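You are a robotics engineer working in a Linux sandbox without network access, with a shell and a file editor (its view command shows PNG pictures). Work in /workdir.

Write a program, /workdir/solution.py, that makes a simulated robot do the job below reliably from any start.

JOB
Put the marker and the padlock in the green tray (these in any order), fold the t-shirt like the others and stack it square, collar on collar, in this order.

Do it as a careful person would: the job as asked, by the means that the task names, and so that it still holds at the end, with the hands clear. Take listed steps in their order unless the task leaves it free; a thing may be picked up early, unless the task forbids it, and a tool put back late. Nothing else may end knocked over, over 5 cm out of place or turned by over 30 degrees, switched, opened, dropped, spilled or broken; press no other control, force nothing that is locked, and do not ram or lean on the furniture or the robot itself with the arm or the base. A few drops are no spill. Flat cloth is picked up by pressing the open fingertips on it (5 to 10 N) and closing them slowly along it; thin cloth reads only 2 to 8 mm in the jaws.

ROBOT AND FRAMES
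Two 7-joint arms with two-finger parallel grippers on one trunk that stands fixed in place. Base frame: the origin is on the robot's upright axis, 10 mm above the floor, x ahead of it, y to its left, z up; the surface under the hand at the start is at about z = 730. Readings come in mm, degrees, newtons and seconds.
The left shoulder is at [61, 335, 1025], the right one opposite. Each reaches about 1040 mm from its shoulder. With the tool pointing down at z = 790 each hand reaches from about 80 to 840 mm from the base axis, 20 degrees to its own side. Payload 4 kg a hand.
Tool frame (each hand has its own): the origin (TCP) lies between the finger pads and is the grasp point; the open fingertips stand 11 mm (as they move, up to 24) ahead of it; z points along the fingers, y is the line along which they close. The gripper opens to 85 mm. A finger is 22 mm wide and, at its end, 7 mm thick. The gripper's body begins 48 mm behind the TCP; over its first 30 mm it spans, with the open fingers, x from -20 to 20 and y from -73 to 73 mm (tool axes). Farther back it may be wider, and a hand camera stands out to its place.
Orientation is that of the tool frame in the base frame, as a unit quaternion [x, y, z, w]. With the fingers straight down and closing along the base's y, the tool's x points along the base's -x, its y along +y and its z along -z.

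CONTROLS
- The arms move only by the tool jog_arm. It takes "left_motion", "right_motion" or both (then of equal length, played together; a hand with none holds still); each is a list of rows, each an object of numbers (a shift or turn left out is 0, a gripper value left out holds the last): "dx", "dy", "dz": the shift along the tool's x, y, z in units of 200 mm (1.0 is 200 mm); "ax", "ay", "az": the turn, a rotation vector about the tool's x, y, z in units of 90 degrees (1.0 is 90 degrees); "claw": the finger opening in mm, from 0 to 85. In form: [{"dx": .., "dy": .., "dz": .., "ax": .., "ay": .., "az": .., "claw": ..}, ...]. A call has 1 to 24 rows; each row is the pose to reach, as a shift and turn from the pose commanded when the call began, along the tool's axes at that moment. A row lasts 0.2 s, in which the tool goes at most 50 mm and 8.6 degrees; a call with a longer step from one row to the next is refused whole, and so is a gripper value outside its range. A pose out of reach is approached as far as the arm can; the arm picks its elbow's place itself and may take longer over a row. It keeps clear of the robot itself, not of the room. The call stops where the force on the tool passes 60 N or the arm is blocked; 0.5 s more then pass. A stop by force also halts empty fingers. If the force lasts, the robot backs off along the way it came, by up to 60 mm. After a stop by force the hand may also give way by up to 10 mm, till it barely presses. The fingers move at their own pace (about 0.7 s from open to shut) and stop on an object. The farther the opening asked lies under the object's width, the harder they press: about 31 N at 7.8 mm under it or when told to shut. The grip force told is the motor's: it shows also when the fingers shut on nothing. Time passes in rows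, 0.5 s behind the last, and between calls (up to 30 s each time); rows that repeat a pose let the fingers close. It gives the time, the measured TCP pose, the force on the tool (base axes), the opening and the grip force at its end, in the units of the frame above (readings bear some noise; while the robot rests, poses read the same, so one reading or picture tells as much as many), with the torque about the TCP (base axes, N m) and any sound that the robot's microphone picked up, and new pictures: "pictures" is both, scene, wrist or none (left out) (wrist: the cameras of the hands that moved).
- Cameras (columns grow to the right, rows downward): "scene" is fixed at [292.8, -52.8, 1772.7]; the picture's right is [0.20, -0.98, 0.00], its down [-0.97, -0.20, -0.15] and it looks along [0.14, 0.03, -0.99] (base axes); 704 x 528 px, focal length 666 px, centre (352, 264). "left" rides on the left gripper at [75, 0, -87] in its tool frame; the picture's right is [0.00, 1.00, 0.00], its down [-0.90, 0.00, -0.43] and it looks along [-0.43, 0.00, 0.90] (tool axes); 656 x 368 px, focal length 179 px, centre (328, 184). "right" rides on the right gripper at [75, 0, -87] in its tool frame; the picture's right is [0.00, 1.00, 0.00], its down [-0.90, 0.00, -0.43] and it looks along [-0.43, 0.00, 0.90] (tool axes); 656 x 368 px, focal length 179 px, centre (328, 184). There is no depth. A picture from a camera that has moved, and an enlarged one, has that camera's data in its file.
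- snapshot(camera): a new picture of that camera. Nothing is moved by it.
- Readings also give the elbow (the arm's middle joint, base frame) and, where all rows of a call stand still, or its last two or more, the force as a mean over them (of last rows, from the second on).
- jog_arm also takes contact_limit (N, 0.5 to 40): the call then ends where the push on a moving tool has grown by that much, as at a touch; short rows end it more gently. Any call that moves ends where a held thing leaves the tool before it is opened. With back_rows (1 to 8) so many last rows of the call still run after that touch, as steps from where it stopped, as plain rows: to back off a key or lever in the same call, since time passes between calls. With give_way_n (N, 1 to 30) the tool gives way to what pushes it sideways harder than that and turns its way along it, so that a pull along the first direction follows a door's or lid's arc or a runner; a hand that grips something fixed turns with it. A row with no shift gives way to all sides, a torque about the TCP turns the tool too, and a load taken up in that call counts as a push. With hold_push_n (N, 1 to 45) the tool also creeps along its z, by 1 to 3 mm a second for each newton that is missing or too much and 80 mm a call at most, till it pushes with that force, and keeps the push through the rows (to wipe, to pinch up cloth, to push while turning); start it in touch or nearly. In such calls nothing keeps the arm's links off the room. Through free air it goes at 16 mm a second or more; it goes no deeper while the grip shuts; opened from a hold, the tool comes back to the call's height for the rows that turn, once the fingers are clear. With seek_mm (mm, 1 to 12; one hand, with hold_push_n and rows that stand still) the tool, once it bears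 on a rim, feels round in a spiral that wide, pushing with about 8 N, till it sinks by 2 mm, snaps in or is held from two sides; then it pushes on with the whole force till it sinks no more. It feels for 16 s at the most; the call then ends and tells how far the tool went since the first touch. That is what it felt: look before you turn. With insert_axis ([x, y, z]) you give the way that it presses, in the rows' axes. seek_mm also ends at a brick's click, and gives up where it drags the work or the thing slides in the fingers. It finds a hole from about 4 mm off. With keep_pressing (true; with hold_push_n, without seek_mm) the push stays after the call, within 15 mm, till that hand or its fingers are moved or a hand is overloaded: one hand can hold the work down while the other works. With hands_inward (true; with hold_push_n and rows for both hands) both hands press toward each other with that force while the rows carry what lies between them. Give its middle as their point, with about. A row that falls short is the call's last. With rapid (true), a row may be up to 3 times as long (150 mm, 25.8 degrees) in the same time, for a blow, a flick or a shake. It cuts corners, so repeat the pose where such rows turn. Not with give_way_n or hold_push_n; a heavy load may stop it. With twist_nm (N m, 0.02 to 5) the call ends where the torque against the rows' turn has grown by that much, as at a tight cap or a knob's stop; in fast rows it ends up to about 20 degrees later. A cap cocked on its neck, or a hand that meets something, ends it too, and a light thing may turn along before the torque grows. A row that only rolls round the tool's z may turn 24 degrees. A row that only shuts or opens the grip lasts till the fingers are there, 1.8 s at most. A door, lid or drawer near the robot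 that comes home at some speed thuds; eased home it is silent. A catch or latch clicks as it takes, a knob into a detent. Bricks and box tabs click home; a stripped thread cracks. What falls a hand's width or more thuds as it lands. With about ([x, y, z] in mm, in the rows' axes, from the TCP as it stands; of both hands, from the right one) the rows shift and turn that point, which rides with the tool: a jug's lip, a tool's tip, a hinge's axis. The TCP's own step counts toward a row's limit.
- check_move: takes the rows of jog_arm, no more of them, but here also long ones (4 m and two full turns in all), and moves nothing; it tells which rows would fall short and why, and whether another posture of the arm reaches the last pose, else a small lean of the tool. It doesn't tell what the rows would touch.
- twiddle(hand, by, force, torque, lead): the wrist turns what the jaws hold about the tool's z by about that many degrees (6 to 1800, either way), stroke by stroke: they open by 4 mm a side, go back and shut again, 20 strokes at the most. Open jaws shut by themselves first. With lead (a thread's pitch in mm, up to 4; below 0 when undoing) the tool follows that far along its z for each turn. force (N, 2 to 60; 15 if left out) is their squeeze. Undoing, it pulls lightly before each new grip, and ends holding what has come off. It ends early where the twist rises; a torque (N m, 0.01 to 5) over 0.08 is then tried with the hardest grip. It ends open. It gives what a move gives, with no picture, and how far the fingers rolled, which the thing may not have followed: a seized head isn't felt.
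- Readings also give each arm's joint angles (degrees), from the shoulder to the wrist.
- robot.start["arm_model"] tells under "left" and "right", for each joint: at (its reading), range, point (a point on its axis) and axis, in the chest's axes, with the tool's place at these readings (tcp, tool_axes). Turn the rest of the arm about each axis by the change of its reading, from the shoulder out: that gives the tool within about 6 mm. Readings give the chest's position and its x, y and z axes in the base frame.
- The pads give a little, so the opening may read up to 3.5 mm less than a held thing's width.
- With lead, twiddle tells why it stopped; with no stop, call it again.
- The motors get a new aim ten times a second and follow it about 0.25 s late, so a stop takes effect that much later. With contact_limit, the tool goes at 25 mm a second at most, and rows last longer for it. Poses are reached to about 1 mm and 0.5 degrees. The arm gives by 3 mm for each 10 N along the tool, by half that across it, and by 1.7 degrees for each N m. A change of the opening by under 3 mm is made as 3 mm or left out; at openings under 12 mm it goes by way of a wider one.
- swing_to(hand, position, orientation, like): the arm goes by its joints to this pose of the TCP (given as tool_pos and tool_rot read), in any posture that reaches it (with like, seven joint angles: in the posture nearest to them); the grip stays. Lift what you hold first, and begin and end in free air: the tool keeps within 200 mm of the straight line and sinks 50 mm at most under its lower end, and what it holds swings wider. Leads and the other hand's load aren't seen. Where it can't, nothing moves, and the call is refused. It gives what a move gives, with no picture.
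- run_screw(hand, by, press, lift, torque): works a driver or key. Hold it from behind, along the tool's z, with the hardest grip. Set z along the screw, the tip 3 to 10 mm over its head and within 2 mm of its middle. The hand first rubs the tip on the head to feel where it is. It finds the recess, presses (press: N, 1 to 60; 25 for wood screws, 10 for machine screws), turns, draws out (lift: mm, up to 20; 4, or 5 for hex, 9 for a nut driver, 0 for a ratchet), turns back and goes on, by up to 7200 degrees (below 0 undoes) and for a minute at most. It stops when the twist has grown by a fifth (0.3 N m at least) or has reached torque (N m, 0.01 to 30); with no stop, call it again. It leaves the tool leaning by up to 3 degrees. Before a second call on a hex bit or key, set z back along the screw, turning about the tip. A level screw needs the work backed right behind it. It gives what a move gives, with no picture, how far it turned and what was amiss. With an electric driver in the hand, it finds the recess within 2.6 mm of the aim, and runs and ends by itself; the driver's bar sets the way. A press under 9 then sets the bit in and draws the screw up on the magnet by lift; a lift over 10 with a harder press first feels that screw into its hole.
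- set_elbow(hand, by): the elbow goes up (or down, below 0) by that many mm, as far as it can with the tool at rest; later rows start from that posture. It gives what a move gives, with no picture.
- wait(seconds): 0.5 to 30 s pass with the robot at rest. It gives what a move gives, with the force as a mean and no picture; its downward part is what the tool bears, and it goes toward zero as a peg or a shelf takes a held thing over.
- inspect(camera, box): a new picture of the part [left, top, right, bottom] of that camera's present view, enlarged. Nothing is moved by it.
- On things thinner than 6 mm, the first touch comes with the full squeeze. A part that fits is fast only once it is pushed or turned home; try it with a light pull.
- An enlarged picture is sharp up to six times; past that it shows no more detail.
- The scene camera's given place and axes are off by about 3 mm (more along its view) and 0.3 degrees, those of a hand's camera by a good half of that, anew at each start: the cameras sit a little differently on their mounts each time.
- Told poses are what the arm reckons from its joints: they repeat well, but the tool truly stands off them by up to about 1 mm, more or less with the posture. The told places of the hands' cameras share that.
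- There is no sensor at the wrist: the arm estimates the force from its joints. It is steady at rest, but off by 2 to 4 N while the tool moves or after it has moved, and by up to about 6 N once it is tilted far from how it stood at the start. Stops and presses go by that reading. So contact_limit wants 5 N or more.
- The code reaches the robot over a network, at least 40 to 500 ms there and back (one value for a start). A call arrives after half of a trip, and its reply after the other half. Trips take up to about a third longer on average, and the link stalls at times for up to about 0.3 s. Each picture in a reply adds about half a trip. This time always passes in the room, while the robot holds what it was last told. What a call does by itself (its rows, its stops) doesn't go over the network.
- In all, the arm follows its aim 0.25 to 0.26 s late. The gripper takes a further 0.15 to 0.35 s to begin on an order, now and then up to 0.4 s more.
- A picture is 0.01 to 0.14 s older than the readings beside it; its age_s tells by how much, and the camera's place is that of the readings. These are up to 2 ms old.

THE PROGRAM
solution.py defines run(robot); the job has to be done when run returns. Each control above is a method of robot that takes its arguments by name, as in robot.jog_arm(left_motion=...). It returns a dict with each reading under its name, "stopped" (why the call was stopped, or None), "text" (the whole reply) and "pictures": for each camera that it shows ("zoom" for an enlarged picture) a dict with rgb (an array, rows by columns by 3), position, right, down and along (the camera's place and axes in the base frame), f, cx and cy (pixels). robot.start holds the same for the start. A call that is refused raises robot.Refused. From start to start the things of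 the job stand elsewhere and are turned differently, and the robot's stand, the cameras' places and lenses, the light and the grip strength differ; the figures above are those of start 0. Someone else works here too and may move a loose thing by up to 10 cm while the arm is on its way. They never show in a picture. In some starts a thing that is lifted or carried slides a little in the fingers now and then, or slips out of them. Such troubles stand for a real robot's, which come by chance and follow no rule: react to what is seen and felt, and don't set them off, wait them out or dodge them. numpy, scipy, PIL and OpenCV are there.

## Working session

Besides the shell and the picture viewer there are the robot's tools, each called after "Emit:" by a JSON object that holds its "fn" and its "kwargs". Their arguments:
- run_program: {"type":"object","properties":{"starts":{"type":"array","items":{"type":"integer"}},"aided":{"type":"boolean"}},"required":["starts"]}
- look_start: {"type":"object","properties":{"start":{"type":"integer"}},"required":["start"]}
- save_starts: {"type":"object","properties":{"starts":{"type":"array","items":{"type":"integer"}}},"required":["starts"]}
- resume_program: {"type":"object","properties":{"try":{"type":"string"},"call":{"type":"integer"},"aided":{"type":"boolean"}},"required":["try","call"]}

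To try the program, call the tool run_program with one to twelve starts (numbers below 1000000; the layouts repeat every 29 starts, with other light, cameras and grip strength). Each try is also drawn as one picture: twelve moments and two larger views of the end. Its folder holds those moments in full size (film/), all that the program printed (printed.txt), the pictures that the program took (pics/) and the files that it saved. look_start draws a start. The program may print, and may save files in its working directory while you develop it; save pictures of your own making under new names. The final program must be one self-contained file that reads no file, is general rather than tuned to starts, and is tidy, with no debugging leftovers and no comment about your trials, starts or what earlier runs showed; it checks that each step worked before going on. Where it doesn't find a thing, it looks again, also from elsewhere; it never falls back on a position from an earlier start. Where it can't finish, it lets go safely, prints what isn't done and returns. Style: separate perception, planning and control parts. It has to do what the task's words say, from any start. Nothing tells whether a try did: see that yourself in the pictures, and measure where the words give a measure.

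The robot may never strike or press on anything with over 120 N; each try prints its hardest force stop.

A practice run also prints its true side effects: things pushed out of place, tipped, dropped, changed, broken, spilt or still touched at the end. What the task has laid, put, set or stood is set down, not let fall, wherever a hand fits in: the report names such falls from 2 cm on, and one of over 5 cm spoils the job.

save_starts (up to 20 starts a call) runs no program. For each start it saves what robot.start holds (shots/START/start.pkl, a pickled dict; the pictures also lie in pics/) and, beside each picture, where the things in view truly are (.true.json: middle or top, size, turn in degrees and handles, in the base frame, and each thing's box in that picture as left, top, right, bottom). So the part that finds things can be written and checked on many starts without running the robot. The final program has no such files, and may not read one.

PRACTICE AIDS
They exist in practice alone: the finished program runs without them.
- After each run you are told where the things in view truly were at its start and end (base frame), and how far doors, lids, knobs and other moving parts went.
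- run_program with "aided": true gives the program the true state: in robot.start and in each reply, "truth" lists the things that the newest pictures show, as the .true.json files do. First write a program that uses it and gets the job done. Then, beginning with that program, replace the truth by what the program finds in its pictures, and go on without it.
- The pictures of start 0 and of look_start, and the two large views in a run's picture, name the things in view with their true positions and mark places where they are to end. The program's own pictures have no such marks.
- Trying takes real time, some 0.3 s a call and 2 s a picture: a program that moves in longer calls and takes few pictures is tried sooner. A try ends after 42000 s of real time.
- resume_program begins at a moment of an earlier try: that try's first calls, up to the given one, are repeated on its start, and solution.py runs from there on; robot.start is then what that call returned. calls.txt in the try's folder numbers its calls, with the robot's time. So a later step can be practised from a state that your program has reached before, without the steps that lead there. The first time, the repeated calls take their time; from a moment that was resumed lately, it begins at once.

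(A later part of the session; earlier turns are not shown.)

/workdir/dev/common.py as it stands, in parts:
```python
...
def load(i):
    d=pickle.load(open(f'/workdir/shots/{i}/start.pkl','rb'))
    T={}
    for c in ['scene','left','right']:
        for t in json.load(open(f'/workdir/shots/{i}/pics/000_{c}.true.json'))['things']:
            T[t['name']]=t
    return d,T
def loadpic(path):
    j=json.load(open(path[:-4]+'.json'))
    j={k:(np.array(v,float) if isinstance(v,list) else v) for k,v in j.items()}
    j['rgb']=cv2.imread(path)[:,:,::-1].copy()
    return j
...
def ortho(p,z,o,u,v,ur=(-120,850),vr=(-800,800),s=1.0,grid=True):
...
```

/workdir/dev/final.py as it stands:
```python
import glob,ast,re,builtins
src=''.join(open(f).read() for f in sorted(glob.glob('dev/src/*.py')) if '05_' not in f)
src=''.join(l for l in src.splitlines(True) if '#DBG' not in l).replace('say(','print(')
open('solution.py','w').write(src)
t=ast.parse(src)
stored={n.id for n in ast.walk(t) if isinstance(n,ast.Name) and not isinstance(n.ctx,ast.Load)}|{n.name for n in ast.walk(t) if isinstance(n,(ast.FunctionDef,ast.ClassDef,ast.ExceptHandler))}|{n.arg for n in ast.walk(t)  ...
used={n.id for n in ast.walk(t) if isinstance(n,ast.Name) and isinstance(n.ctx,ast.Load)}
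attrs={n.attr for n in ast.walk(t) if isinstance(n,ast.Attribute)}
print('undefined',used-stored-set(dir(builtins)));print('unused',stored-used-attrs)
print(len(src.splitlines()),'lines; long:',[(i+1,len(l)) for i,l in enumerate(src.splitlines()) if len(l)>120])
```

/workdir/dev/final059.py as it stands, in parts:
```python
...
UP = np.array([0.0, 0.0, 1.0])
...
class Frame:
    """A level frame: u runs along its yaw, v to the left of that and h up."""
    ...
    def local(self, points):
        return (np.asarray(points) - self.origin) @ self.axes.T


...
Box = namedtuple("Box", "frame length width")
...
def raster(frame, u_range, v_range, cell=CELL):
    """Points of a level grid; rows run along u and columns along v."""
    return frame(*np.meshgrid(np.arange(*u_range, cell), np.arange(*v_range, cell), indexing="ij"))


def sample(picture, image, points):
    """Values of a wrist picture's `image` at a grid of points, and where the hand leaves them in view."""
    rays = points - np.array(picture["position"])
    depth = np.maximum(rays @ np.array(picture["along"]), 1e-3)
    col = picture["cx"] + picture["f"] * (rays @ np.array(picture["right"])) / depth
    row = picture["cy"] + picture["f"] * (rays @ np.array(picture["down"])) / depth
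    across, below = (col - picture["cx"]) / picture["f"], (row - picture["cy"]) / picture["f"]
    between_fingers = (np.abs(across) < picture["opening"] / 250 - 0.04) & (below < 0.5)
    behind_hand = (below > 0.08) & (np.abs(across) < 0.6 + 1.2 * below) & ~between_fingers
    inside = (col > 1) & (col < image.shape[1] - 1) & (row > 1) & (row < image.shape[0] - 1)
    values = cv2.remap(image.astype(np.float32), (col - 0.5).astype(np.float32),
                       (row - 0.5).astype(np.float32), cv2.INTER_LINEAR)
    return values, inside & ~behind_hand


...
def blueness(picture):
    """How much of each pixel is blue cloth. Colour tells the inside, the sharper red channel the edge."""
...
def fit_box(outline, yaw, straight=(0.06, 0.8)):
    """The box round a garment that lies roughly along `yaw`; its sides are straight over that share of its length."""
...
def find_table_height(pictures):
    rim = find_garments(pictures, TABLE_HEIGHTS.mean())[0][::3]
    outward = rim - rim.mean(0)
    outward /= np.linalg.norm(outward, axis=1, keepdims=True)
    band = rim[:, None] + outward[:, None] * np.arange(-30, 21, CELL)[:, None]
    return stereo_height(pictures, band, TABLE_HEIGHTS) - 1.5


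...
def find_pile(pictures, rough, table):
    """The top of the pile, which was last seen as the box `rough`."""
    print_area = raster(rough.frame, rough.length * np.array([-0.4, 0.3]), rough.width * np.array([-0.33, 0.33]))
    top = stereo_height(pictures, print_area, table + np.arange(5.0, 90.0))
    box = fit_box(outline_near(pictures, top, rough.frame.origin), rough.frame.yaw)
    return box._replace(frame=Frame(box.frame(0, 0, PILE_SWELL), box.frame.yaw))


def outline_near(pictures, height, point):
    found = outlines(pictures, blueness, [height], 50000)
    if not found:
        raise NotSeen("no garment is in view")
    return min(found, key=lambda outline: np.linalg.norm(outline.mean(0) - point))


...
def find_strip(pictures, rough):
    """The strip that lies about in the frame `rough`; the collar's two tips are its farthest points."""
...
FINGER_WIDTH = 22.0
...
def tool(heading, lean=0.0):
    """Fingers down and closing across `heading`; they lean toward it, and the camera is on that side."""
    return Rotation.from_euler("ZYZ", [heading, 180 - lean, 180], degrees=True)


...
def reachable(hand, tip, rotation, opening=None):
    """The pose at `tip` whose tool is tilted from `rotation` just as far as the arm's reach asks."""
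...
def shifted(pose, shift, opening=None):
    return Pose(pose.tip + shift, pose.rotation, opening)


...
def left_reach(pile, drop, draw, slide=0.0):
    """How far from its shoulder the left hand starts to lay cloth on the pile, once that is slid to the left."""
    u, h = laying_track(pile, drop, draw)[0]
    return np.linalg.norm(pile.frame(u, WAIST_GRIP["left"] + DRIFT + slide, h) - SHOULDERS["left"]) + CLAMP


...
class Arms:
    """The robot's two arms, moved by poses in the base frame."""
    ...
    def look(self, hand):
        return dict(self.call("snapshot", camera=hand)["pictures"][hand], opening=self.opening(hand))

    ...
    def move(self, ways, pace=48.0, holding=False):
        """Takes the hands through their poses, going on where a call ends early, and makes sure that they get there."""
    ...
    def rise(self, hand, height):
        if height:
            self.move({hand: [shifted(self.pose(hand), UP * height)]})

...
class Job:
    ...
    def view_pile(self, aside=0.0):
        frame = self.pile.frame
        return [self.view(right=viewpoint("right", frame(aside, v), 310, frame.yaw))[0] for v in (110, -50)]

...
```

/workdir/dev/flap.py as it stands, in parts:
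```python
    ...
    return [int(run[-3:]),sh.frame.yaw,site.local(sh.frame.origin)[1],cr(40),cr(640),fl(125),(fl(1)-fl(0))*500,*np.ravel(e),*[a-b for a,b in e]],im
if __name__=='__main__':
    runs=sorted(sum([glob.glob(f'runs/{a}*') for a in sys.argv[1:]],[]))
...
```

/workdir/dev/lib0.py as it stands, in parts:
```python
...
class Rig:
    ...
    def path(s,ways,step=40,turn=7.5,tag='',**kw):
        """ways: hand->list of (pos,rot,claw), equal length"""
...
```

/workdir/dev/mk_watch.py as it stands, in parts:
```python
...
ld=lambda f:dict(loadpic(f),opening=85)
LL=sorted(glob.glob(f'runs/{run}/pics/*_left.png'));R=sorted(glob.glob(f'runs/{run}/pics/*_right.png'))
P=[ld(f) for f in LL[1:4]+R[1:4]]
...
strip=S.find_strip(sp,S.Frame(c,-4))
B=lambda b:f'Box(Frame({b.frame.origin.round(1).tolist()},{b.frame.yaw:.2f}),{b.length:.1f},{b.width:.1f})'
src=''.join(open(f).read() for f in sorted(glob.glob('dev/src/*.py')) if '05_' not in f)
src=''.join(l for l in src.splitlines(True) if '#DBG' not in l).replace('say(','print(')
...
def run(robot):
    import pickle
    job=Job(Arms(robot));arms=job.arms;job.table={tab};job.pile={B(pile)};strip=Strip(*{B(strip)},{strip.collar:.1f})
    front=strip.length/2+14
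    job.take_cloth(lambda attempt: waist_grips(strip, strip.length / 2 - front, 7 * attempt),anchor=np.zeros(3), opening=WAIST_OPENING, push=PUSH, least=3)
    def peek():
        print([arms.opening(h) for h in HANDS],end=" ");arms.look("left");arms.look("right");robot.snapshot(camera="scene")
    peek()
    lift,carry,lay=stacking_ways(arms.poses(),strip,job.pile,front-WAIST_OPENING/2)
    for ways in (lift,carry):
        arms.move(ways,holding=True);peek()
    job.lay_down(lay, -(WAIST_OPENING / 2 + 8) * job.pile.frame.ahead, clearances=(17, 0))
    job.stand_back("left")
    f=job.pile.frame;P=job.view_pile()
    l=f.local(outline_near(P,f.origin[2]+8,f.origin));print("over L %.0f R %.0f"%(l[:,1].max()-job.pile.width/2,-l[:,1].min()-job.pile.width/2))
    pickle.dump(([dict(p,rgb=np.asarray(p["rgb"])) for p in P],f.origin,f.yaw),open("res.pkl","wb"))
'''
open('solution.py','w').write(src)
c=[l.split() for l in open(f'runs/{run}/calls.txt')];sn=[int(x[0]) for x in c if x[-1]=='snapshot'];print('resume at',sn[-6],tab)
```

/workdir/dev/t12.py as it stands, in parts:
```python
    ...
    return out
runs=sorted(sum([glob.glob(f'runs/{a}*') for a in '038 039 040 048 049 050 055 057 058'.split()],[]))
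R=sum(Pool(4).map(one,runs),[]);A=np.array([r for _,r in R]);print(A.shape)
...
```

View /workdir/out/o.png

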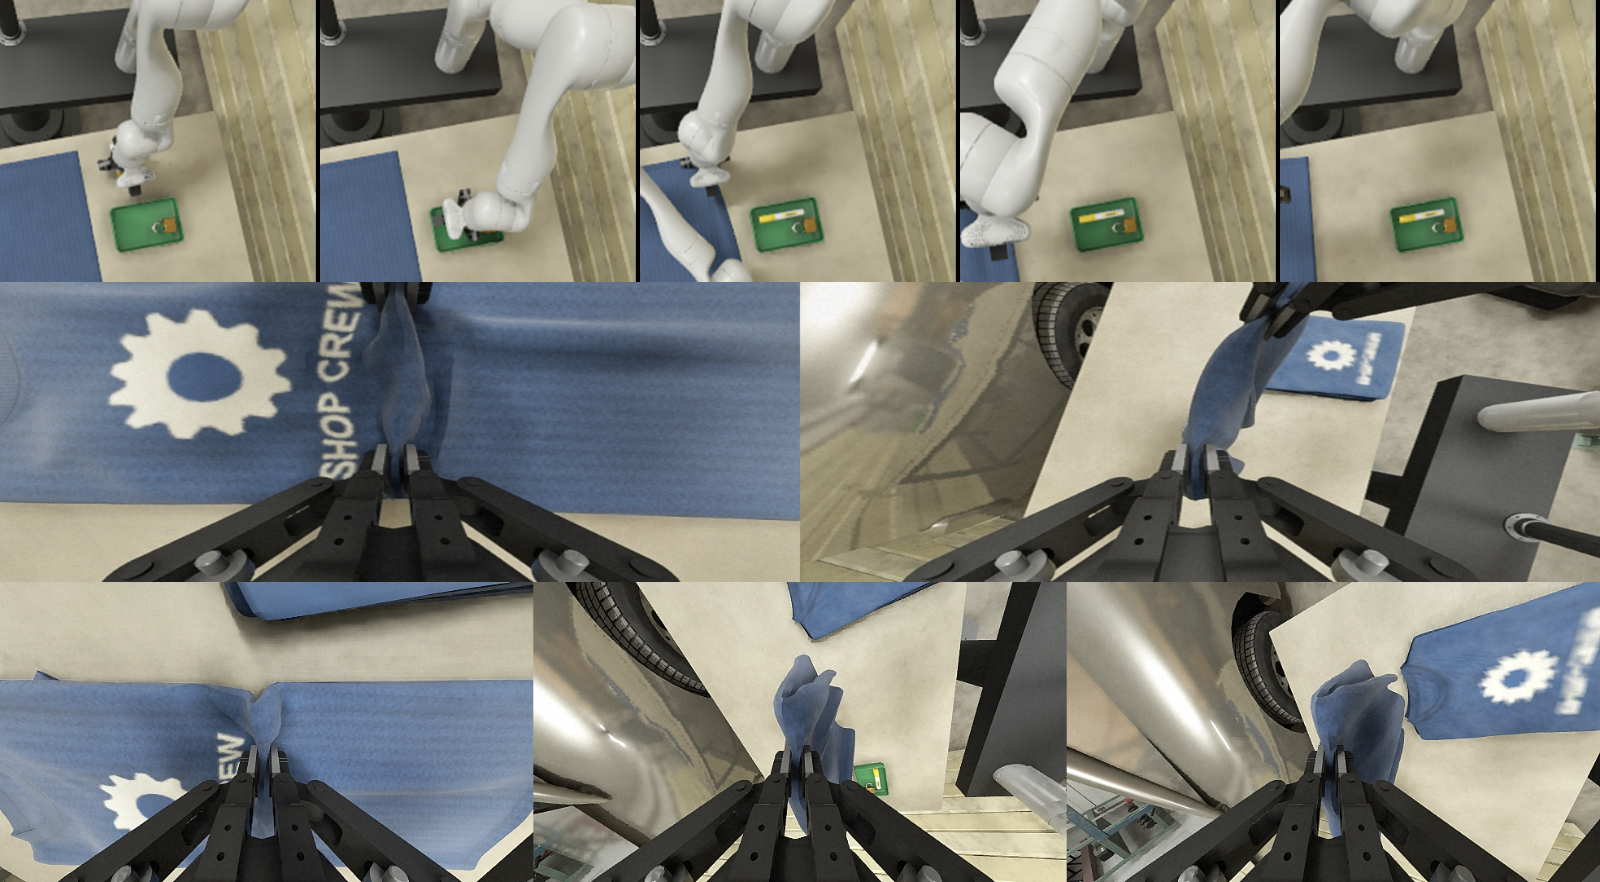

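```bash
cd /workdir && cat > dev/mk_pat.py <<'E'
# test program that resumes after the stack was checked and pats the shoulders
import sys,glob;sys.path[:0]=['dev','.']
from common import *
import final059 as S
run=sys.argv[1];extra=sys.argv[2] if len(sys.argv)>2 else ''
ld=lambda f:dict(loadpic(f),opening=85)
LL=sorted(glob.glob(f'runs/{run}/pics/*_left.png'));R=sorted(glob.glob(f'runs/{run}/pics/*_right.png'))
P=[ld(f) for f in LL[1:4]+R[1:4]]
tab=S.find_table_height(P)
bf=[f for f in R if f<LL[-1]];before=[ld(f) for f in bf[-2:]]
p=before[1];o=p['position'];d=p['along']-0.5*p['down'];c=o+d*(775-o[2])/d[2]
pile=S.find_pile(before,S.fit_box(S.outline_near(before,775,c),0),tab)
B=lambda b:f'Box(Frame({b.frame.origin.round(1).tolist()},{b.frame.yaw:.2f}),{b.length:.1f},{b.width:.1f})'
src=''.join(open(f).read() for f in sorted(glob.glob('dev/src/*.py')) if '05_' not in f)
src=''.join(l for l in src.splitlines(True) if '#DBG' not in l).replace('say(','print(')
src+=f'''
U,IN,H,OP=55,3,12,30
{extra}
def run(robot):
    import pickle
    job=Job(Arms(robot));arms=job.arms;job.table={tab};job.pile=pile={B(pile)};f=pile.frame
    res=[]
    def over():
        P=job.view_pile()
        l=f.local(outline_near(P,f.origin[2]+8,f.origin));o=(l[:,1].max()-job.pile.width/2,-l[:,1].min()-job.pile.width/2);print("over L %.0f R %.0f"%o)
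        res.append(([dict(p,rgb=np.asarray(p["rgb"])) for p in P],f.origin,f.yaw,pile.length,pile.width));return o
    for side,o in zip((1,-1),over()):
        if o<8: continue
        edge=pile.width/2+FINGER_WIDTH/2
        a,b=[reachable("right",f(pile.length/2-U,side*out,job.table+H-f.origin[2]),tool(f.yaw-90),OP) for out in (edge+o+20,edge-IN)]
        arms.move({{"right":[shifted(a,UP*120,OP),a]}})
        arms.move({{"right":[b,b,a]}},pace=8)
        arms.rise("right",120)
    over()
    pickle.dump(res,open("pat.pkl","wb"))
'''
open('solution.py','w').write(src)
c=[l.split() for l in open(f'runs/{run}/calls.txt')];sn=[int(x[0]) for x in c if x[-1]=='snapshot'];print('resume at',sn[-3],tab)
E
cat > dev/pat.py <<'E'
import sys,glob,pickle;sys.path[:0]=['dev','.']
from common import *
import final059 as S
T=[]
for run in sorted(sum([glob.glob(f'runs/{a}*') for a in sys.argv[1:]],[])):
    for P,o,yaw,L,W in pickle.load(open(run+'/pat.pkl','rb')):
        f=S.Frame(o,yaw)
        im=np.ascontiguousarray(np.hstack([ortho(P[0],o[2]+8,o,f.ahead,f.left,(-210,210),(0,190),1,False),ortho(P[1],o[2]+8,o,f.ahead,f.left,(-210,210),(-190,0),1,False)]))
        cv2.rectangle(im,(int(190-W/2),int(210-L/2)),(int(190+W/2),int(210+L/2)),(255,0,0),1);cv2.putText(im,run[5:],(4,14),0,.5,(255,0,0),1);T.append(im)
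while len(T)>4 and len(T)%4:T.append(T[0]*0)
cv2.imwrite('out/o.png',np.vstack([np.hstack(T[i:i+4]) for i in range(0,len(T),4)])[...,::-1])
E
python dev/mk_pat.py 059_start529; grep -v '#DBG' dev/src/40_control.py | sed -n 1,150p
```

```text
resume at 88 750.5
# ---------------------------------------------------------------------------------------
# Control
# ---------------------------------------------------------------------------------------

class Arms:
    """The robot's two arms, moved by poses in the base frame."""

    MOST_ROWS = 24
    ROW_TURN = 8.0
    NEAR_ENOUGH = 15.0
    LOST_HOLD = "left the tool"

    def __init__(self, robot):
        self.robot = robot
        self.readings = dict(robot.start)
        self.shut = dict.fromkeys(HANDS, False)
        self.trail = []

    def call(self, control, **arguments):
        try:
            reply = getattr(self.robot, control)(**arguments)
        except self.robot.Refused as refusal:
            raise Trouble(f"{control} was refused ({refusal})") from refusal
        self.readings.update(reply)
        return reply

    def pose(self, hand):
        rotation = Rotation.from_quat(self.readings[f"{hand}_tool_rot"])
        return Pose(np.array(self.readings[f"{hand}_tool_pos"]) + rotation.apply(UP * TIP_AHEAD), rotation)

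    def poses(self):
        return {hand: self.pose(hand) for hand in HANDS}

    def opening(self, hand):
        return self.readings[f"{hand}_gripper_width"]

    def holds_something(self, hand):
        return self.shut[hand] and self.opening(hand) > 1

    def force(self, hand):
        return np.linalg.norm(self.readings[f"{hand}_contact_force"])

    def distance_to(self, hand, pose):
        """How far the hand is from a pose; a degree counts as 2 mm."""
        now = self.pose(hand)
        return max(np.linalg.norm(pose.tip - now.tip), 2 * np.degrees((now.rotation.inv() * pose.rotation).magnitude()))

    def look(self, hand):
        return dict(self.call("snapshot", camera=hand)["pictures"][hand], opening=self.opening(hand))

    def row(self, hand, pose):
        now = self.pose(hand)
        shift = pose.tip - now.tip + now.rotation.apply(UP * TIP_AHEAD) - pose.rotation.apply(UP * TIP_AHEAD)
        twist = (now.rotation.inv() * pose.rotation).as_rotvec(degrees=True)
        numbers = [*now.rotation.inv().apply(shift) / 200, *twist / 90]
        row = dict(zip(("dx", "dy", "dz", "ax", "ay", "az"), map(float, numbers)))
        return row if pose.opening is None else dict(row, claw=float(pose.opening))

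    def play(self, rows, **options):
        """One call with one row for each pose. Returns why it was stopped, or None."""
        motions = {f"{hand}_motion": [self.row(hand, pose) for pose in poses] for hand, poses in rows.items()}
        for hand, poses in rows.items():
            if poses[-1].opening is not None:
                self.shut[hand] = poses[-1].opening == 0
        return self.call("jog_arm", **motions, **options)["stopped"]

    def rows_along(self, ways, pace):
        """Cuts ways with equal numbers of poses into rows of at most `pace` mm, in step with each other."""
        rows = {hand: [] for hand in ways}
        last = {hand: self.pose(hand) for hand in ways}
        for goals in zip(*ways.values()):
            legs = [(goal.tip - last[hand].tip, (last[hand].rotation.inv() * goal.rotation).as_rotvec())
                    for hand, goal in zip(ways, goals)]
            count = 1 + int(max(max(np.linalg.norm(shift) / pace, np.degrees(np.linalg.norm(twist)) / self.ROW_TURN)
                                for shift, twist in legs))
            for hand, goal, (shift, twist) in zip(ways, goals, legs):
                rows[hand] += [Pose(last[hand].tip + shift * share,
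                                    last[hand].rotation * Rotation.from_rotvec(twist * share), goal.opening)
                               for share in np.arange(1, count + 1) / count]
                last[hand] = goal
        return rows

    def move(self, ways, pace=48.0, holding=False):
        """Takes the hands through their poses, going on where a call ends early, and makes sure that they get there."""
        setbacks = 0
        while all(ways.values()):
            rows = self.rows_along(ways, pace)
            part = {hand: poses[:self.MOST_ROWS] for hand, poses in rows.items()}
            stopped = self.play(part)
            distances = np.max([[self.distance_to(hand, pose) for pose in poses] for hand, poses in part.items()], 0)
            arrived = distances[-1] < self.NEAR_ENOUGH
            done = len(distances) if arrived else min(np.argmin(distances) + 1, len(distances) - 1)
            self.trail += [self.poses() | {hand: poses[index] for hand, poses in part.items()} for index in range(done)]
            if stopped and self.LOST_HOLD not in stopped:
                raise Trouble(f"a move was stopped ({stopped})")
            if holding and (stopped or not all(map(self.holds_something, ways))):
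                raise Slipped("what was held slipped out of the fingers")
            setbacks += not arrived
            if setbacks > 3 or (not arrived and max(map(self.force, ways)) > 10):
                raise FellShort(f"a hand fell {distances[-1]:.0f} mm short of its aim")
            ways = {hand: poses[done:] for hand, poses in rows.items()}

    def retrace(self):
        """Takes both hands back along the way that they came since the last pinch."""
        self.move({hand: [poses[hand] for poses in reversed(self.trail)] for hand in HANDS})

    def travel(self, poses):
        """Takes empty hands to poses in free air; by the joints if rows fail or leave a wrist wound up."""
        with suppress(FellShort):
            self.move({hand: [pose] for hand, pose in poses.items()})
        for hand, pose in poses.items():
            if self.distance_to(hand, pose) > self.NEAR_ENOUGH:
                self.swing(hand, pose)
            elif abs(self.readings[f"{hand}_joint angles"][4]) > 90:
                with suppress(Trouble):
                    self.swing(hand, pose)

    def swing(self, hand, pose):
        """Goes to the pose by the joints, into a posture with the elbow up and the wrist in mid range."""
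        outward = bearing(pose.tip - SHOULDERS[hand]) * (-1 if hand == "left" else 1)
        self.call("swing_to", hand=hand, like=[outward, 30, 0, 85, 0, 60, 0],
                  position=(pose.tip - pose.rotation.apply(UP * TIP_AHEAD)).tolist(),
                  orientation=pose.rotation.as_quat().tolist())

    def rise(self, hand, height):
        if height:
            self.move({hand: [shifted(self.pose(hand), UP * height)]})

    def let_go(self, hand):
        self.set_opening(hand, min(self.opening(hand) + 13, WIDE_OPEN), rise=2)
        self.rise(hand, 70)

    def touch_down(self, hand, depth):
        """Lowers the hand slowly by `depth` at most. Returns whether it met something."""
        steps = np.linspace(0, depth, min(int(depth / 2), self.MOST_ROWS) + 1)[1:]
        return bool(self.play({hand: [shifted(self.pose(hand), -UP * step) for step in steps]}, contact_limit=7))

    def set_opening(self, hand, opening, rise=0.0):
        raised = shifted(self.pose(hand), UP * rise)
        self.play({hand: [raised] * (rise > 0) + [raised._replace(opening=opening)] * 3})

    def stroke(self, hands, anchor, gaps, push):
        """Takes the fingers through these openings while they press on cloth; the one toward `anchor` stays put."""
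        for settling in (7, 4, 4, 4, 4):
            rows = {hand: stroke_poses(self.pose(hand), anchor, np.pad(gaps, (settling, 3), "edge")) for hand in hands}
            stopped = self.play(rows, hold_push_n=push)
            if not stopped:
                break
            if self.LOST_HOLD not in stopped:
                raise Trouble(f"a pinch was stopped ({stopped})")
```

Emit:
{"fn": "resume_program", "kwargs": {"try": "059_start529", "call": 88}}

```text
start 529: the program ran to its end; ended at 223 s after 14 calls; force stops 0; side effects: wj pile was pushed out of place; picture: runs/061_start529/film.png
truly, at the start (base frame, mm): marker middle [364.0, 250.0, 757.0], turned 7.0 degrees; finds top [531.0, 302.0, 751.0], turned -86.0 degrees; padlock middle [400.0, 337.0, 755.0], turned 138.0 degrees; blue t-shirt middle [691.0, -78.0, 749.0], its own corners (two of the hem, then the upper outer ends) [[341.0, -350.0, 749.0], [308.0, 146.0, 749.0], [849.0, 295.0, 749.0], [897.0, -427.0, 748.0]], the middle of its top edge [1004.0, -57.0, 749.0], 100% lying open; green tray middle [531.0, 302.0, 762.0], turned -86.0 degrees
truly, at the end (base frame, mm): marker middle [507.0, 294.0, 761.0], turned -86.0 degrees; finds top [531.0, 303.0, 751.0], turned -86.0 degrees; padlock middle [542.0, 350.0, 759.0], turned -176.0 degrees; blue t-shirt middle [494.0, -427.0, 800.0], its own corners (two of the hem, then the upper outer ends) [[643.0, -365.0, 792.0], [657.0, -467.0, 791.0], [564.0, -381.0, 803.0], [599.0, -426.0, 800.0]], the middle of its top edge [660.0, -424.0, 788.0], 27% lying open; folded blue t-shirt middle [501.0, -426.0, 776.0], turned -83.0 degrees; folded blue t-shirt middle [516.0, -425.0, 756.0], turned -85.0 degrees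; green tray middle [531.0, 303.0, 762.0], turned -86.0 degrees
over L 17 R 17
over L 26 R 3
```

```bash
cd /workdir && python dev/mk_pat.py 059_start505
```

```text
resume at 87 736.5
```

Emit:
{"fn": "resume_program", "kwargs": {"try": "059_start505", "call": 87}}

```text
start 505: the program ran to its end; ended at 226 s after 11 calls; force stops 0; side effects: wj pile was pushed out of place; picture: runs/062_start505/film.png
truly, at the start (base frame, mm): marker middle [387.0, 86.0, 743.0], turned -10.0 degrees; finds top [530.0, 196.0, 738.0], turned -86.0 degrees; padlock middle [394.0, 204.0, 742.0], turned 47.0 degrees; blue t-shirt middle [692.0, -183.0, 736.0], its own corners (two of the hem, then the upper outer ends) [[342.0, -457.0, 735.0], [308.0, 40.0, 735.0], [849.0, 190.0, 735.0], [898.0, -532.0, 735.0]], the middle of its top edge [1004.0, -162.0, 735.0], 100% lying open; green tray middle [530.0, 196.0, 749.0], turned -86.0 degrees
truly, at the end (base frame, mm): marker middle [510.0, 187.0, 747.0], turned -86.0 degrees; finds top [531.0, 196.0, 738.0], turned -86.0 degrees; padlock middle [546.0, 235.0, 746.0], turned 4.0 degrees; blue t-shirt middle [492.0, -457.0, 787.0], its own corners (two of the hem, then the upper outer ends) [[628.0, -419.0, 782.0], [649.0, -459.0, 778.0], [573.0, -409.0, 807.0], [573.0, -462.0, 783.0]], the middle of its top edge [663.0, -443.0, 774.0], 26% lying open; folded blue t-shirt middle [502.0, -451.0, 763.0], turned -81.0 degrees; folded blue t-shirt middle [516.0, -447.0, 743.0], turned -84.0 degrees; green tray middle [531.0, 196.0, 749.0], turned -86.0 degrees
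over L 1 R 22
over L 8 R 8
```

```bash
cd /workdir && python dev/pat.py 061 062
```

```text
(no output)
```

View /workdir/out/o.png

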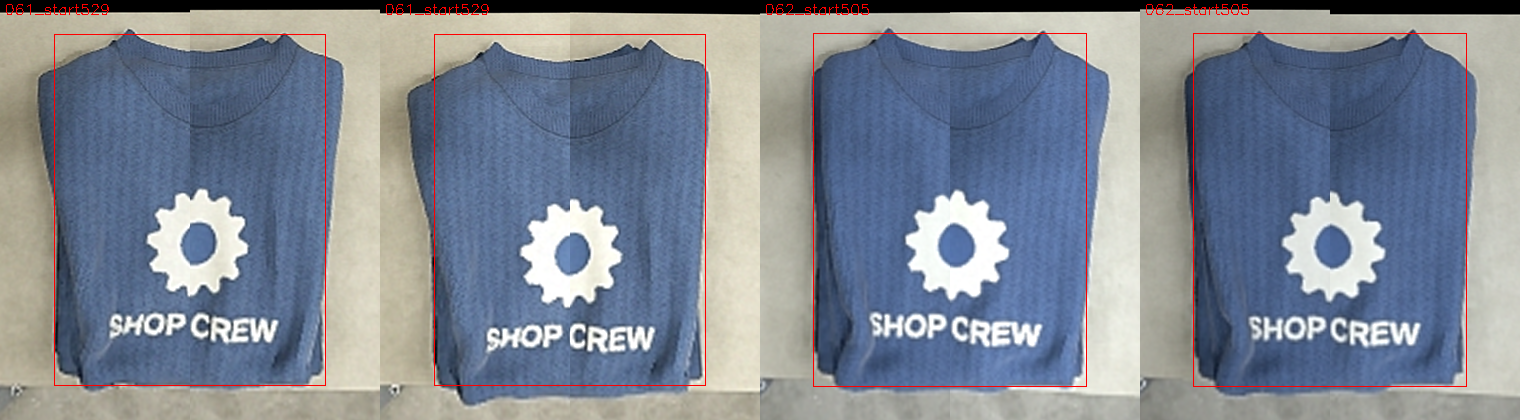

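```bash
cd /workdir && python dev/final.py >/dev/null; for r in 038 039 040 048 049 050 055 057 058 059; do f=$(ls runs/${r}_*/solution.py | head -1); echo $r $(grep -hE '^(WAIST_GRIP|CUP|DRAW|SKEW|DRIFT|SPREADING|WAIST_INSET|INSET)' $f | sed 's/#.*//' | tr -s ' ' | tr '\n' ';'); done
cat > dev/reg.py <<'E'
import sys,glob,re,os;sys.path[:0]=['dev','.']
from common import *
import final059 as S
from multiprocessing import Pool
def logo(P,f,z):
    out=[]
    for p in P:
        pts=S.raster(S.Frame([*f.origin[:2],z],f.yaw),(-175,80),(-140,140),1.)
        b=S.sample(p,S.blueness(p),pts)[0]<.5
        n,lab,st,c=cv2.connectedComponentsWithStats(b.astype('u1'));k=1+st[1:,4].argmax()
        out.append((c[k][1]-175,c[k][0]-140,st[k,3],st[k,2],f.local(p['position'])[1]))
    a,b=np.array(out)
    t=(b[1]-a[1])/((a[4]-a[1])-(b[4]-b[1]))
    return (a[0]+b[0])/2,a[1]+t*(a[4]-a[1]),(a[3]+b[3])/2
def one(run):
  try:
    cv2.setNumThreads(1)
    LL=sorted(glob.glob(run+'/pics/*_left.png'));L=LL[-1];R=sorted(glob.glob(run+'/pics/*_right.png'))
    ld=lambda f:dict(loadpic(f),opening=85)
    bf=[f for f in R if f<L];before=[ld(f) for f in bf[-2:]];after=[ld(f) for f in R if f>L][:2];sp=[ld(LL[-2]),ld(bf[-3])]
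    p=before[1];o=p['position'];d=p['along']-0.5*p['down'];c=o+d*(775-o[2])/d[2]
    pile=S.find_pile(before,S.fit_box(S.outline_near(before,775,c),0),735);tab=pile.frame.origin[2]-43;f=pile.frame
    c=(sp[0]['position']+sp[1]['position'])/2;c[2]=tab+5
    strip=S.find_strip(sp,S.Frame(c,-4))
    l=f.local(S.outline_near(after,f.origin[2]+8,f.origin))
    g0=logo(before,f,f.origin[2]-8);g1=logo(after,f,f.origin[2]+15)
    o=f.origin
    im=np.ascontiguousarray(np.hstack([ortho(after[0],o[2]+8,o,f.ahead,f.left,(-200,200),(0,180),1.8,False),ortho(after[1],o[2]+8,o,f.ahead,f.left,(-200,200),(-180,0),1.8,False)]))
    return [int(run[5:8]),int(run[-3:]),strip.frame.yaw,f.yaw,*f.origin[:2],S.left_reach(pile,strip.length/2-18,40),strip.width,strip.collar,g1[1]-g0[1],g1[2]-g0[2],l[:,1].max()-pile.width/2,-l[:,1].min()-pile.width/2],im
  except Exception as e: print(run,repr(e))
if __name__=='__main__':
    import pickle
    R=[r for r in Pool(4).map(one,sorted(sum([glob.glob(f'runs/{a}*') for a in sys.argv[1:]],[]))) if r]
    pickle.dump(R,open('out/reg.pkl','wb'))
E
python dev/reg.py 050 055 057 058 059 | tail -3; python - <<'E'
import pickle,numpy as np,cv2
R=sorted([r for r in pickle.load(open('/workdir/out/reg.pkl','rb')) if r[0][1]!=436 and r[0][:2]!=[58,535]],key=lambda r:r[0][6])
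A=np.array([r[0] for r in R]);np.set_printoptions(precision=2,suppress=True,linewidth=150)
print('run start syaw pyaw px py reach w collar logo logow L R');print(A.mean(0));print(A.std(0));print(np.corrcoef(A.T)[-4:])
T=[]
for r,im in R:
    if r[0]<55: continue
    im=im.copy();cv2.putText(im,'%d_%d y%d r%d w%d'%(r[0],r[1],r[3],r[6],r[7]),(2,10),0,.38,(255,0,0),1);T.append(im)
while len(T)%8:T.append(T[0]*0)
cv2.imwrite('/workdir/out/o.png',np.vstack([np.hstack(T[i:i+8]) for i in range(0,len(T),8)])[...,::-1])
E
```

```text
038 SPREADING = 4.0 ;WAIST_INSET = {"left": 54.0, "right": 64.0};CUP = 15.0 ;DRAW = 40.0 ;SKEW = -2.5 ;DRIFT = -6.0 ;
039 SPREADING = 4.0 ;WAIST_INSET = {"left": 54.0, "right": 64.0};CUP = 15.0 ;DRAW = 40.0 ;SKEW = -2.5 ;DRIFT = -6.0 ;
040 SPREADING = 4.0 ;WAIST_INSET = {"left": 54.0, "right": 64.0};CUP = 15.0 ;DRAW = 40.0 ;SKEW = -2.5 ;DRIFT = -6.0 ;
048 SPREADING = 4.0 ;WAIST_INSET = 66.0 ;CUP = 15.0 ;DRAW = 40.0 ;SKEW = -2.5 ;DRIFT = -3.0 ;
049 SPREADING = 4.0 ;WAIST_INSET = {"left": 60.0, "right": 64.0};CUP = 15.0 ;DRAW = 40.0 ;SKEW = -2.5 ;DRIFT = -2.0 ;
050 SPREADING = 4.0 ;WAIST_GRIP = {"left": 77.0, "right": -68.0};CUP = 15.0 ;DRAW = 40.0 ;SKEW = -2.5 ;DRIFT = -4.0 ;
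055 SPREADING = 4.0 ;WAIST_GRIP = {"left": 77.0, "right": -68.0};CUP = 15.0 ;DRAW = 40.0 ;SKEW = -2.5 ;DRIFT = -4.0 ;
057 SPREADING = 4.0 ;WAIST_GRIP = {"left": 77.0, "right": -68.0};CUP = 15.0 ;DRAW = 40.0 ;SKEW = -2.5 ;DRIFT = -4.0 ;
058 SPREADING = 10.0 ;WAIST_GRIP = {"left": 75.0, "right": -66.0};CUP = 15.0 ;DRAW = 40.0 ;SKEW = -2.5 ;DRIFT = -4.0 ;
059 SPREADING = 10.0 ;WAIST_GRIP = {"left": 75.0, "right": -66.0};CUP = 15.0 ;DRAW = 40.0 ;SKEW = -2.5 ;DRIFT = -3.0 ;
runs/050_start436 NotSeen('no garment is in view')
run start syaw pyaw px py reach w collar logo logow L R
[  55.36  502.88   -2.44    2.48  456.42 -449.62  947.83  261.59   -3.4     3.89    1.74    4.23    8.12]
[ 3.1  29.47  1.04  3.94 40.67 18.47 26.6   5.74  5.91  6.38 17.49  5.25  6.93]
[[-0.19 -0.18 -0.24  0.09 -0.19 -0.08 -0.2  -0.15  0.51  1.    0.39  0.08 -0.64]
 [-0.18 -0.21  0.05  0.08 -0.02  0.02 -0.08  0.09 -0.04  0.39  1.   -0.17 -0.07]
 [ 0.05  0.03 -0.11 -0.08 -0.07  0.03 -0.04  0.05  0.05  0.08 -0.17  1.   -0.07]
 [-0.01 -0.05  0.19  0.04  0.45 -0.02  0.43  0.39 -0.32 -0.64 -0.07 -0.07  1.  ]]
```

View /workdir/out/o.png

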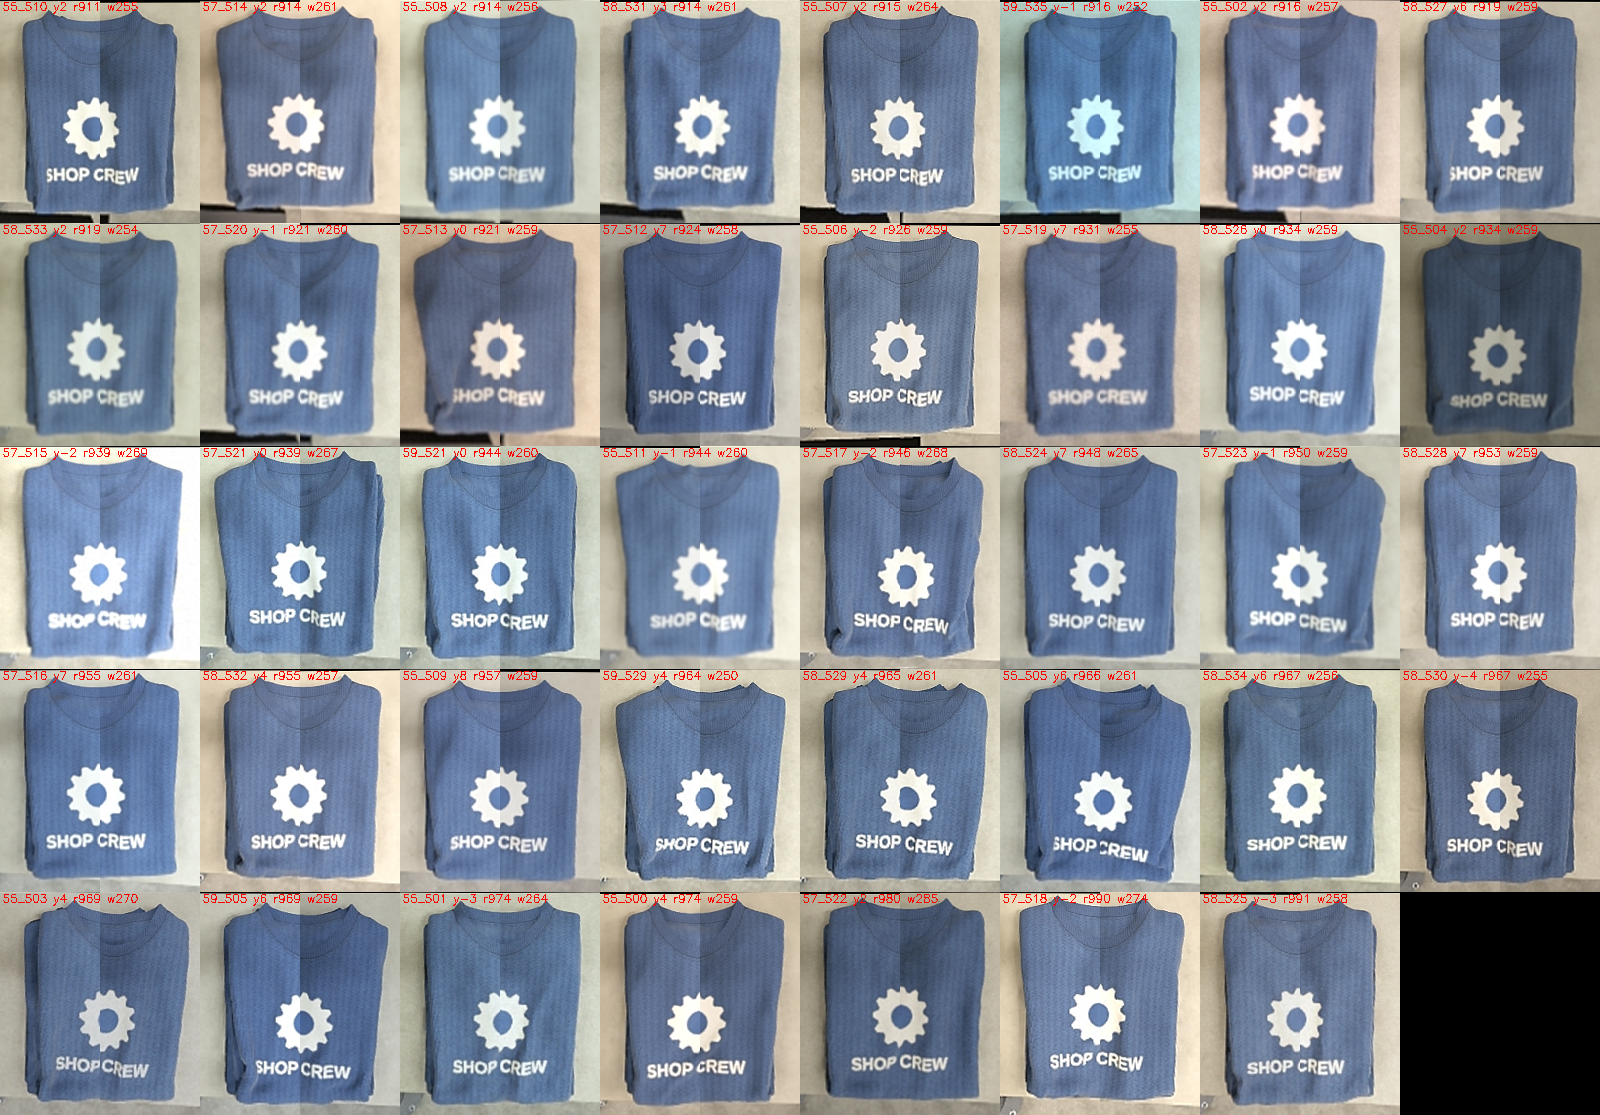

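```bash
cd /workdir && python - <<'E'
s=open('dev/mk_watch.py').read()
s=s.replace(';arms.look("left");arms.look("right");robot.snapshot(camera="scene")','')
s=s.replace('pickle.dump(([dict(p,rgb=np.asarray(p["rgb"])) for p in P],f.origin,f.yaw),open("res.pkl","wb"))','pickle.dump([([dict(p,rgb=np.asarray(p["rgb"])) for p in P],f.origin,f.yaw,job.pile.length,job.pile.width)],open("pat.pkl","wb"))')
s=s.replace("src+=f'''","for a,b in zip(sys.argv[3::2],sys.argv[4::2]):\n    assert a in src,a\n    src=src.replace(a,b)\nsrc+=f'''")
open('dev/mk_var.py','w').write(s)
E
python dev/mk_var.py 059_start529 'WAIST_GRIP={"left":62.,"right":-55.}'
```

```text
resume at 75 750.5
```

Emit:
{"fn": "resume_program", "kwargs": {"try": "059_start529", "call": 75}}

```text
start 529: the program ran to its end; ended at 199 s after 12 calls; force stops 0; side effects: wj pile was pushed out of place; picture: runs/063_start529/film.png
truly, at the start (base frame, mm): marker middle [364.0, 250.0, 757.0], turned 7.0 degrees; finds top [531.0, 302.0, 751.0], turned -86.0 degrees; padlock middle [400.0, 337.0, 755.0], turned 138.0 degrees; blue t-shirt middle [691.0, -78.0, 749.0], its own corners (two of the hem, then the upper outer ends) [[341.0, -350.0, 749.0], [308.0, 146.0, 749.0], [849.0, 295.0, 749.0], [897.0, -427.0, 748.0]], the middle of its top edge [1004.0, -57.0, 749.0], 100% lying open; green tray middle [531.0, 302.0, 762.0], turned -86.0 degrees
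truly, at the end (base frame, mm): marker middle [507.0, 294.0, 761.0], turned -86.0 degrees; finds top [531.0, 303.0, 751.0], turned -86.0 degrees; padlock middle [542.0, 350.0, 759.0], turned -176.0 degrees; blue t-shirt middle [507.0, -431.0, 801.0], its own corners (two of the hem, then the upper outer ends) [[658.0, -378.0, 789.0], [676.0, -473.0, 792.0], [578.0, -379.0, 812.0], [612.0, -473.0, 806.0]], the middle of its top edge [679.0, -423.0, 788.0], 26% lying open; folded blue t-shirt middle [511.0, -433.0, 776.0], turned -85.0 degrees; folded blue t-shirt middle [527.0, -434.0, 756.0], turned -87.0 degrees; green tray middle [531.0, 303.0, 762.0], turned -86.0 degrees
[8.6, 8.2] [8.6, 8.2] [8.6, 8.2] over L 11 R 5
```

```bash
cd /workdir && python dev/mk_var.py 059_start529 'CUP=3.'
```

```text
resume at 75 750.5
```

Emit:
{"fn": "resume_program", "kwargs": {"try": "059_start529", "call": 75}}

```text
start 529: the program ran to its end; ended at 199 s after 12 calls; force stops 0; side effects: wj pile was pushed out of place; picture: runs/064_start529/film.png
truly, at the start (base frame, mm): marker middle [364.0, 250.0, 757.0], turned 7.0 degrees; finds top [531.0, 302.0, 751.0], turned -86.0 degrees; padlock middle [400.0, 337.0, 755.0], turned 138.0 degrees; blue t-shirt middle [691.0, -78.0, 749.0], its own corners (two of the hem, then the upper outer ends) [[341.0, -350.0, 749.0], [308.0, 146.0, 749.0], [849.0, 295.0, 749.0], [897.0, -427.0, 748.0]], the middle of its top edge [1004.0, -57.0, 749.0], 100% lying open; green tray middle [531.0, 302.0, 762.0], turned -86.0 degrees
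truly, at the end (base frame, mm): marker middle [507.0, 294.0, 761.0], turned -86.0 degrees; finds top [531.0, 303.0, 751.0], turned -86.0 degrees; padlock middle [542.0, 350.0, 759.0], turned -176.0 degrees; blue t-shirt middle [508.0, -431.0, 800.0], its own corners (two of the hem, then the upper outer ends) [[659.0, -349.0, 788.0], [653.0, -463.0, 793.0], [593.0, -422.0, 814.0], [612.0, -454.0, 809.0]], the middle of its top edge [677.0, -429.0, 788.0], 27% lying open; folded blue t-shirt middle [511.0, -433.0, 776.0], turned -85.0 degrees; folded blue t-shirt middle [527.0, -434.0, 756.0], turned -87.0 degrees; green tray middle [531.0, 303.0, 762.0], turned -86.0 degrees
[8.2, 6.6] [8.2, 6.6] [8.2, 6.2] over L 21 R 12
```

```bash
cd /workdir && python dev/mk_var.py 059_start529 'PUSH=16'
```

```text
resume at 75 750.5
```

Emit:
{"fn": "resume_program", "kwargs": {"try": "059_start529", "call": 75}}

```text
start 529: the program ran to its end; ended at 193 s after 12 calls; force stops 0; side effects: wj pile was pushed out of place; picture: runs/065_start529/film.png
truly, at the start (base frame, mm): marker middle [364.0, 250.0, 757.0], turned 7.0 degrees; finds top [531.0, 302.0, 751.0], turned -86.0 degrees; padlock middle [400.0, 337.0, 755.0], turned 138.0 degrees; blue t-shirt middle [691.0, -78.0, 749.0], its own corners (two of the hem, then the upper outer ends) [[341.0, -350.0, 749.0], [308.0, 146.0, 749.0], [849.0, 295.0, 749.0], [897.0, -427.0, 748.0]], the middle of its top edge [1004.0, -57.0, 749.0], 100% lying open; green tray middle [531.0, 302.0, 762.0], turned -86.0 degrees
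truly, at the end (base frame, mm): marker middle [507.0, 294.0, 761.0], turned -86.0 degrees; finds top [531.0, 303.0, 751.0], turned -86.0 degrees; padlock middle [542.0, 350.0, 759.0], turned -176.0 degrees; blue t-shirt middle [506.0, -429.0, 802.0], its own corners (two of the hem, then the upper outer ends) [[642.0, -339.0, 788.0], [647.0, -434.0, 798.0], [581.0, -384.0, 815.0], [610.0, -454.0, 815.0]], the middle of its top edge [678.0, -427.0, 788.0], 26% lying open; folded blue t-shirt middle [511.0, -433.0, 776.0], turned -85.0 degrees; folded blue t-shirt middle [527.0, -434.0, 756.0], turned -87.0 degrees; green tray middle [531.0, 303.0, 762.0], turned -86.0 degrees
[6.6, 7.0] [6.2, 7.0] [6.2, 6.6] over L 15 R 6
```

```bash
cd /workdir && python dev/mk_var.py 059_start529 '' 'clamp = frame(0, clamps[hand][1])' 'clamp = frame(0, clamps[hand][1] + 5 * np.sign(cup) * max(cupped, aligned))'
```

```text
resume at 75 750.5
```

Emit:
{"fn": "resume_program", "kwargs": {"try": "059_start529", "call": 75}}

```text
start 529: the program ran to its end; ended at 198 s after 12 calls; force stops 0; side effects: wj pile was pushed out of place; picture: runs/066_start529/film.png
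truly, at the start (base frame, mm): marker middle [364.0, 250.0, 757.0], turned 7.0 degrees; finds top [531.0, 302.0, 751.0], turned -86.0 degrees; padlock middle [400.0, 337.0, 755.0], turned 138.0 degrees; blue t-shirt middle [691.0, -78.0, 749.0], its own corners (two of the hem, then the upper outer ends) [[341.0, -350.0, 749.0], [308.0, 146.0, 749.0], [849.0, 295.0, 749.0], [897.0, -427.0, 748.0]], the middle of its top edge [1004.0, -57.0, 749.0], 100% lying open; green tray middle [531.0, 302.0, 762.0], turned -86.0 degrees
truly, at the end (base frame, mm): marker middle [507.0, 294.0, 761.0], turned -86.0 degrees; finds top [531.0, 303.0, 751.0], turned -86.0 degrees; padlock middle [542.0, 350.0, 759.0], turned -176.0 degrees; blue t-shirt middle [507.0, -426.0, 801.0], its own corners (two of the hem, then the upper outer ends) [[657.0, -338.0, 788.0], [643.0, -443.0, 800.0], [586.0, -392.0, 813.0], [601.0, -424.0, 811.0]], the middle of its top edge [676.0, -424.0, 788.0], 28% lying open; folded blue t-shirt middle [511.0, -433.0, 776.0], turned -85.0 degrees; folded blue t-shirt middle [527.0, -434.0, 756.0], turned -87.0 degrees; green tray middle [531.0, 303.0, 762.0], turned -86.0 degrees
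[8.2, 6.6] [8.2, 6.2] [8.2, 6.2] over L 24 R 3
```

```bash
cd /workdir && python dev/pat.py 063 064 065 066
```

```text
(no output)
```

View /workdir/out/o.png

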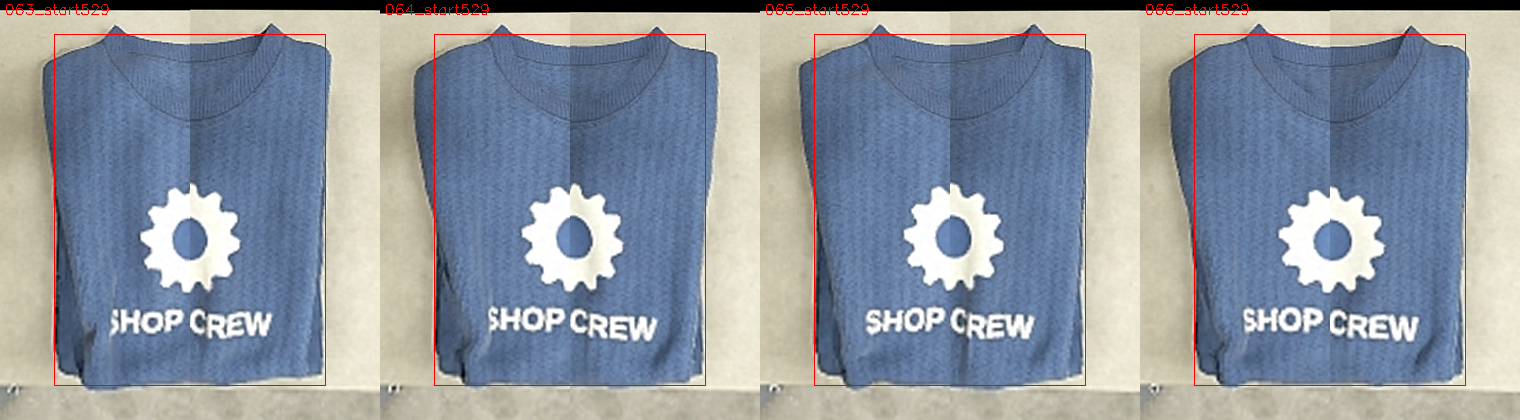

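```bash
cd /workdir && for r in 059_start521 059_start535 058_start526 058_start534 057_start513 057_start521 057_start523 059_start505; do echo -n "$r "; python dev/mk_var.py $r 'WAIST_GRIP={"left":65.,"right":-56.}'; cp solution.py out/var_$r.py; done
```

```text
059_start521 resume at 74 742.5
059_start535 resume at 74 736.5
058_start526 resume at 74 751.5
058_start534 resume at 74 743.5
057_start513 resume at 74 731.5
057_start521 resume at 74 743.5
057_start523 resume at 83 732.5
059_start505 resume at 74 736.5
```

Emit:
{"fn": "resume_program", "kwargs": {"try": "059_start505", "call": 74}}

```text
start 505: the program ran to its end; ended at 206 s after 12 calls; force stops 0; side effects: wj pile was pushed out of place; picture: runs/067_start505/film.png
truly, at the start (base frame, mm): marker middle [387.0, 86.0, 743.0], turned -10.0 degrees; finds top [530.0, 196.0, 738.0], turned -86.0 degrees; padlock middle [394.0, 204.0, 742.0], turned 47.0 degrees; blue t-shirt middle [692.0, -183.0, 736.0], its own corners (two of the hem, then the upper outer ends) [[342.0, -457.0, 735.0], [308.0, 40.0, 735.0], [849.0, 190.0, 735.0], [898.0, -532.0, 735.0]], the middle of its top edge [1004.0, -162.0, 735.0], 100% lying open; green tray middle [530.0, 196.0, 749.0], turned -86.0 degrees
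truly, at the end (base frame, mm): marker middle [510.0, 187.0, 747.0], turned -86.0 degrees; finds top [531.0, 196.0, 738.0], turned -86.0 degrees; padlock middle [546.0, 235.0, 746.0], turned 4.0 degrees; blue t-shirt middle [496.0, -455.0, 788.0], its own corners (two of the hem, then the upper outer ends) [[610.0, -430.0, 781.0], [663.0, -486.0, 778.0], [563.0, -394.0, 807.0], [586.0, -471.0, 783.0]], the middle of its top edge [667.0, -441.0, 774.0], 26% lying open; folded blue t-shirt middle [504.0, -455.0, 763.0], turned -83.0 degrees; folded blue t-shirt middle [519.0, -454.0, 743.0], turned -85.0 degrees; green tray middle [531.0, 196.0, 749.0], turned -86.0 degrees
[7.6, 6.3] [7.6, 6.3] [7.3, 6.3] over L 10 R 2
```

```bash
cd /workdir && cp out/var_057_start513.py solution.py
```

```text
(no output)
```

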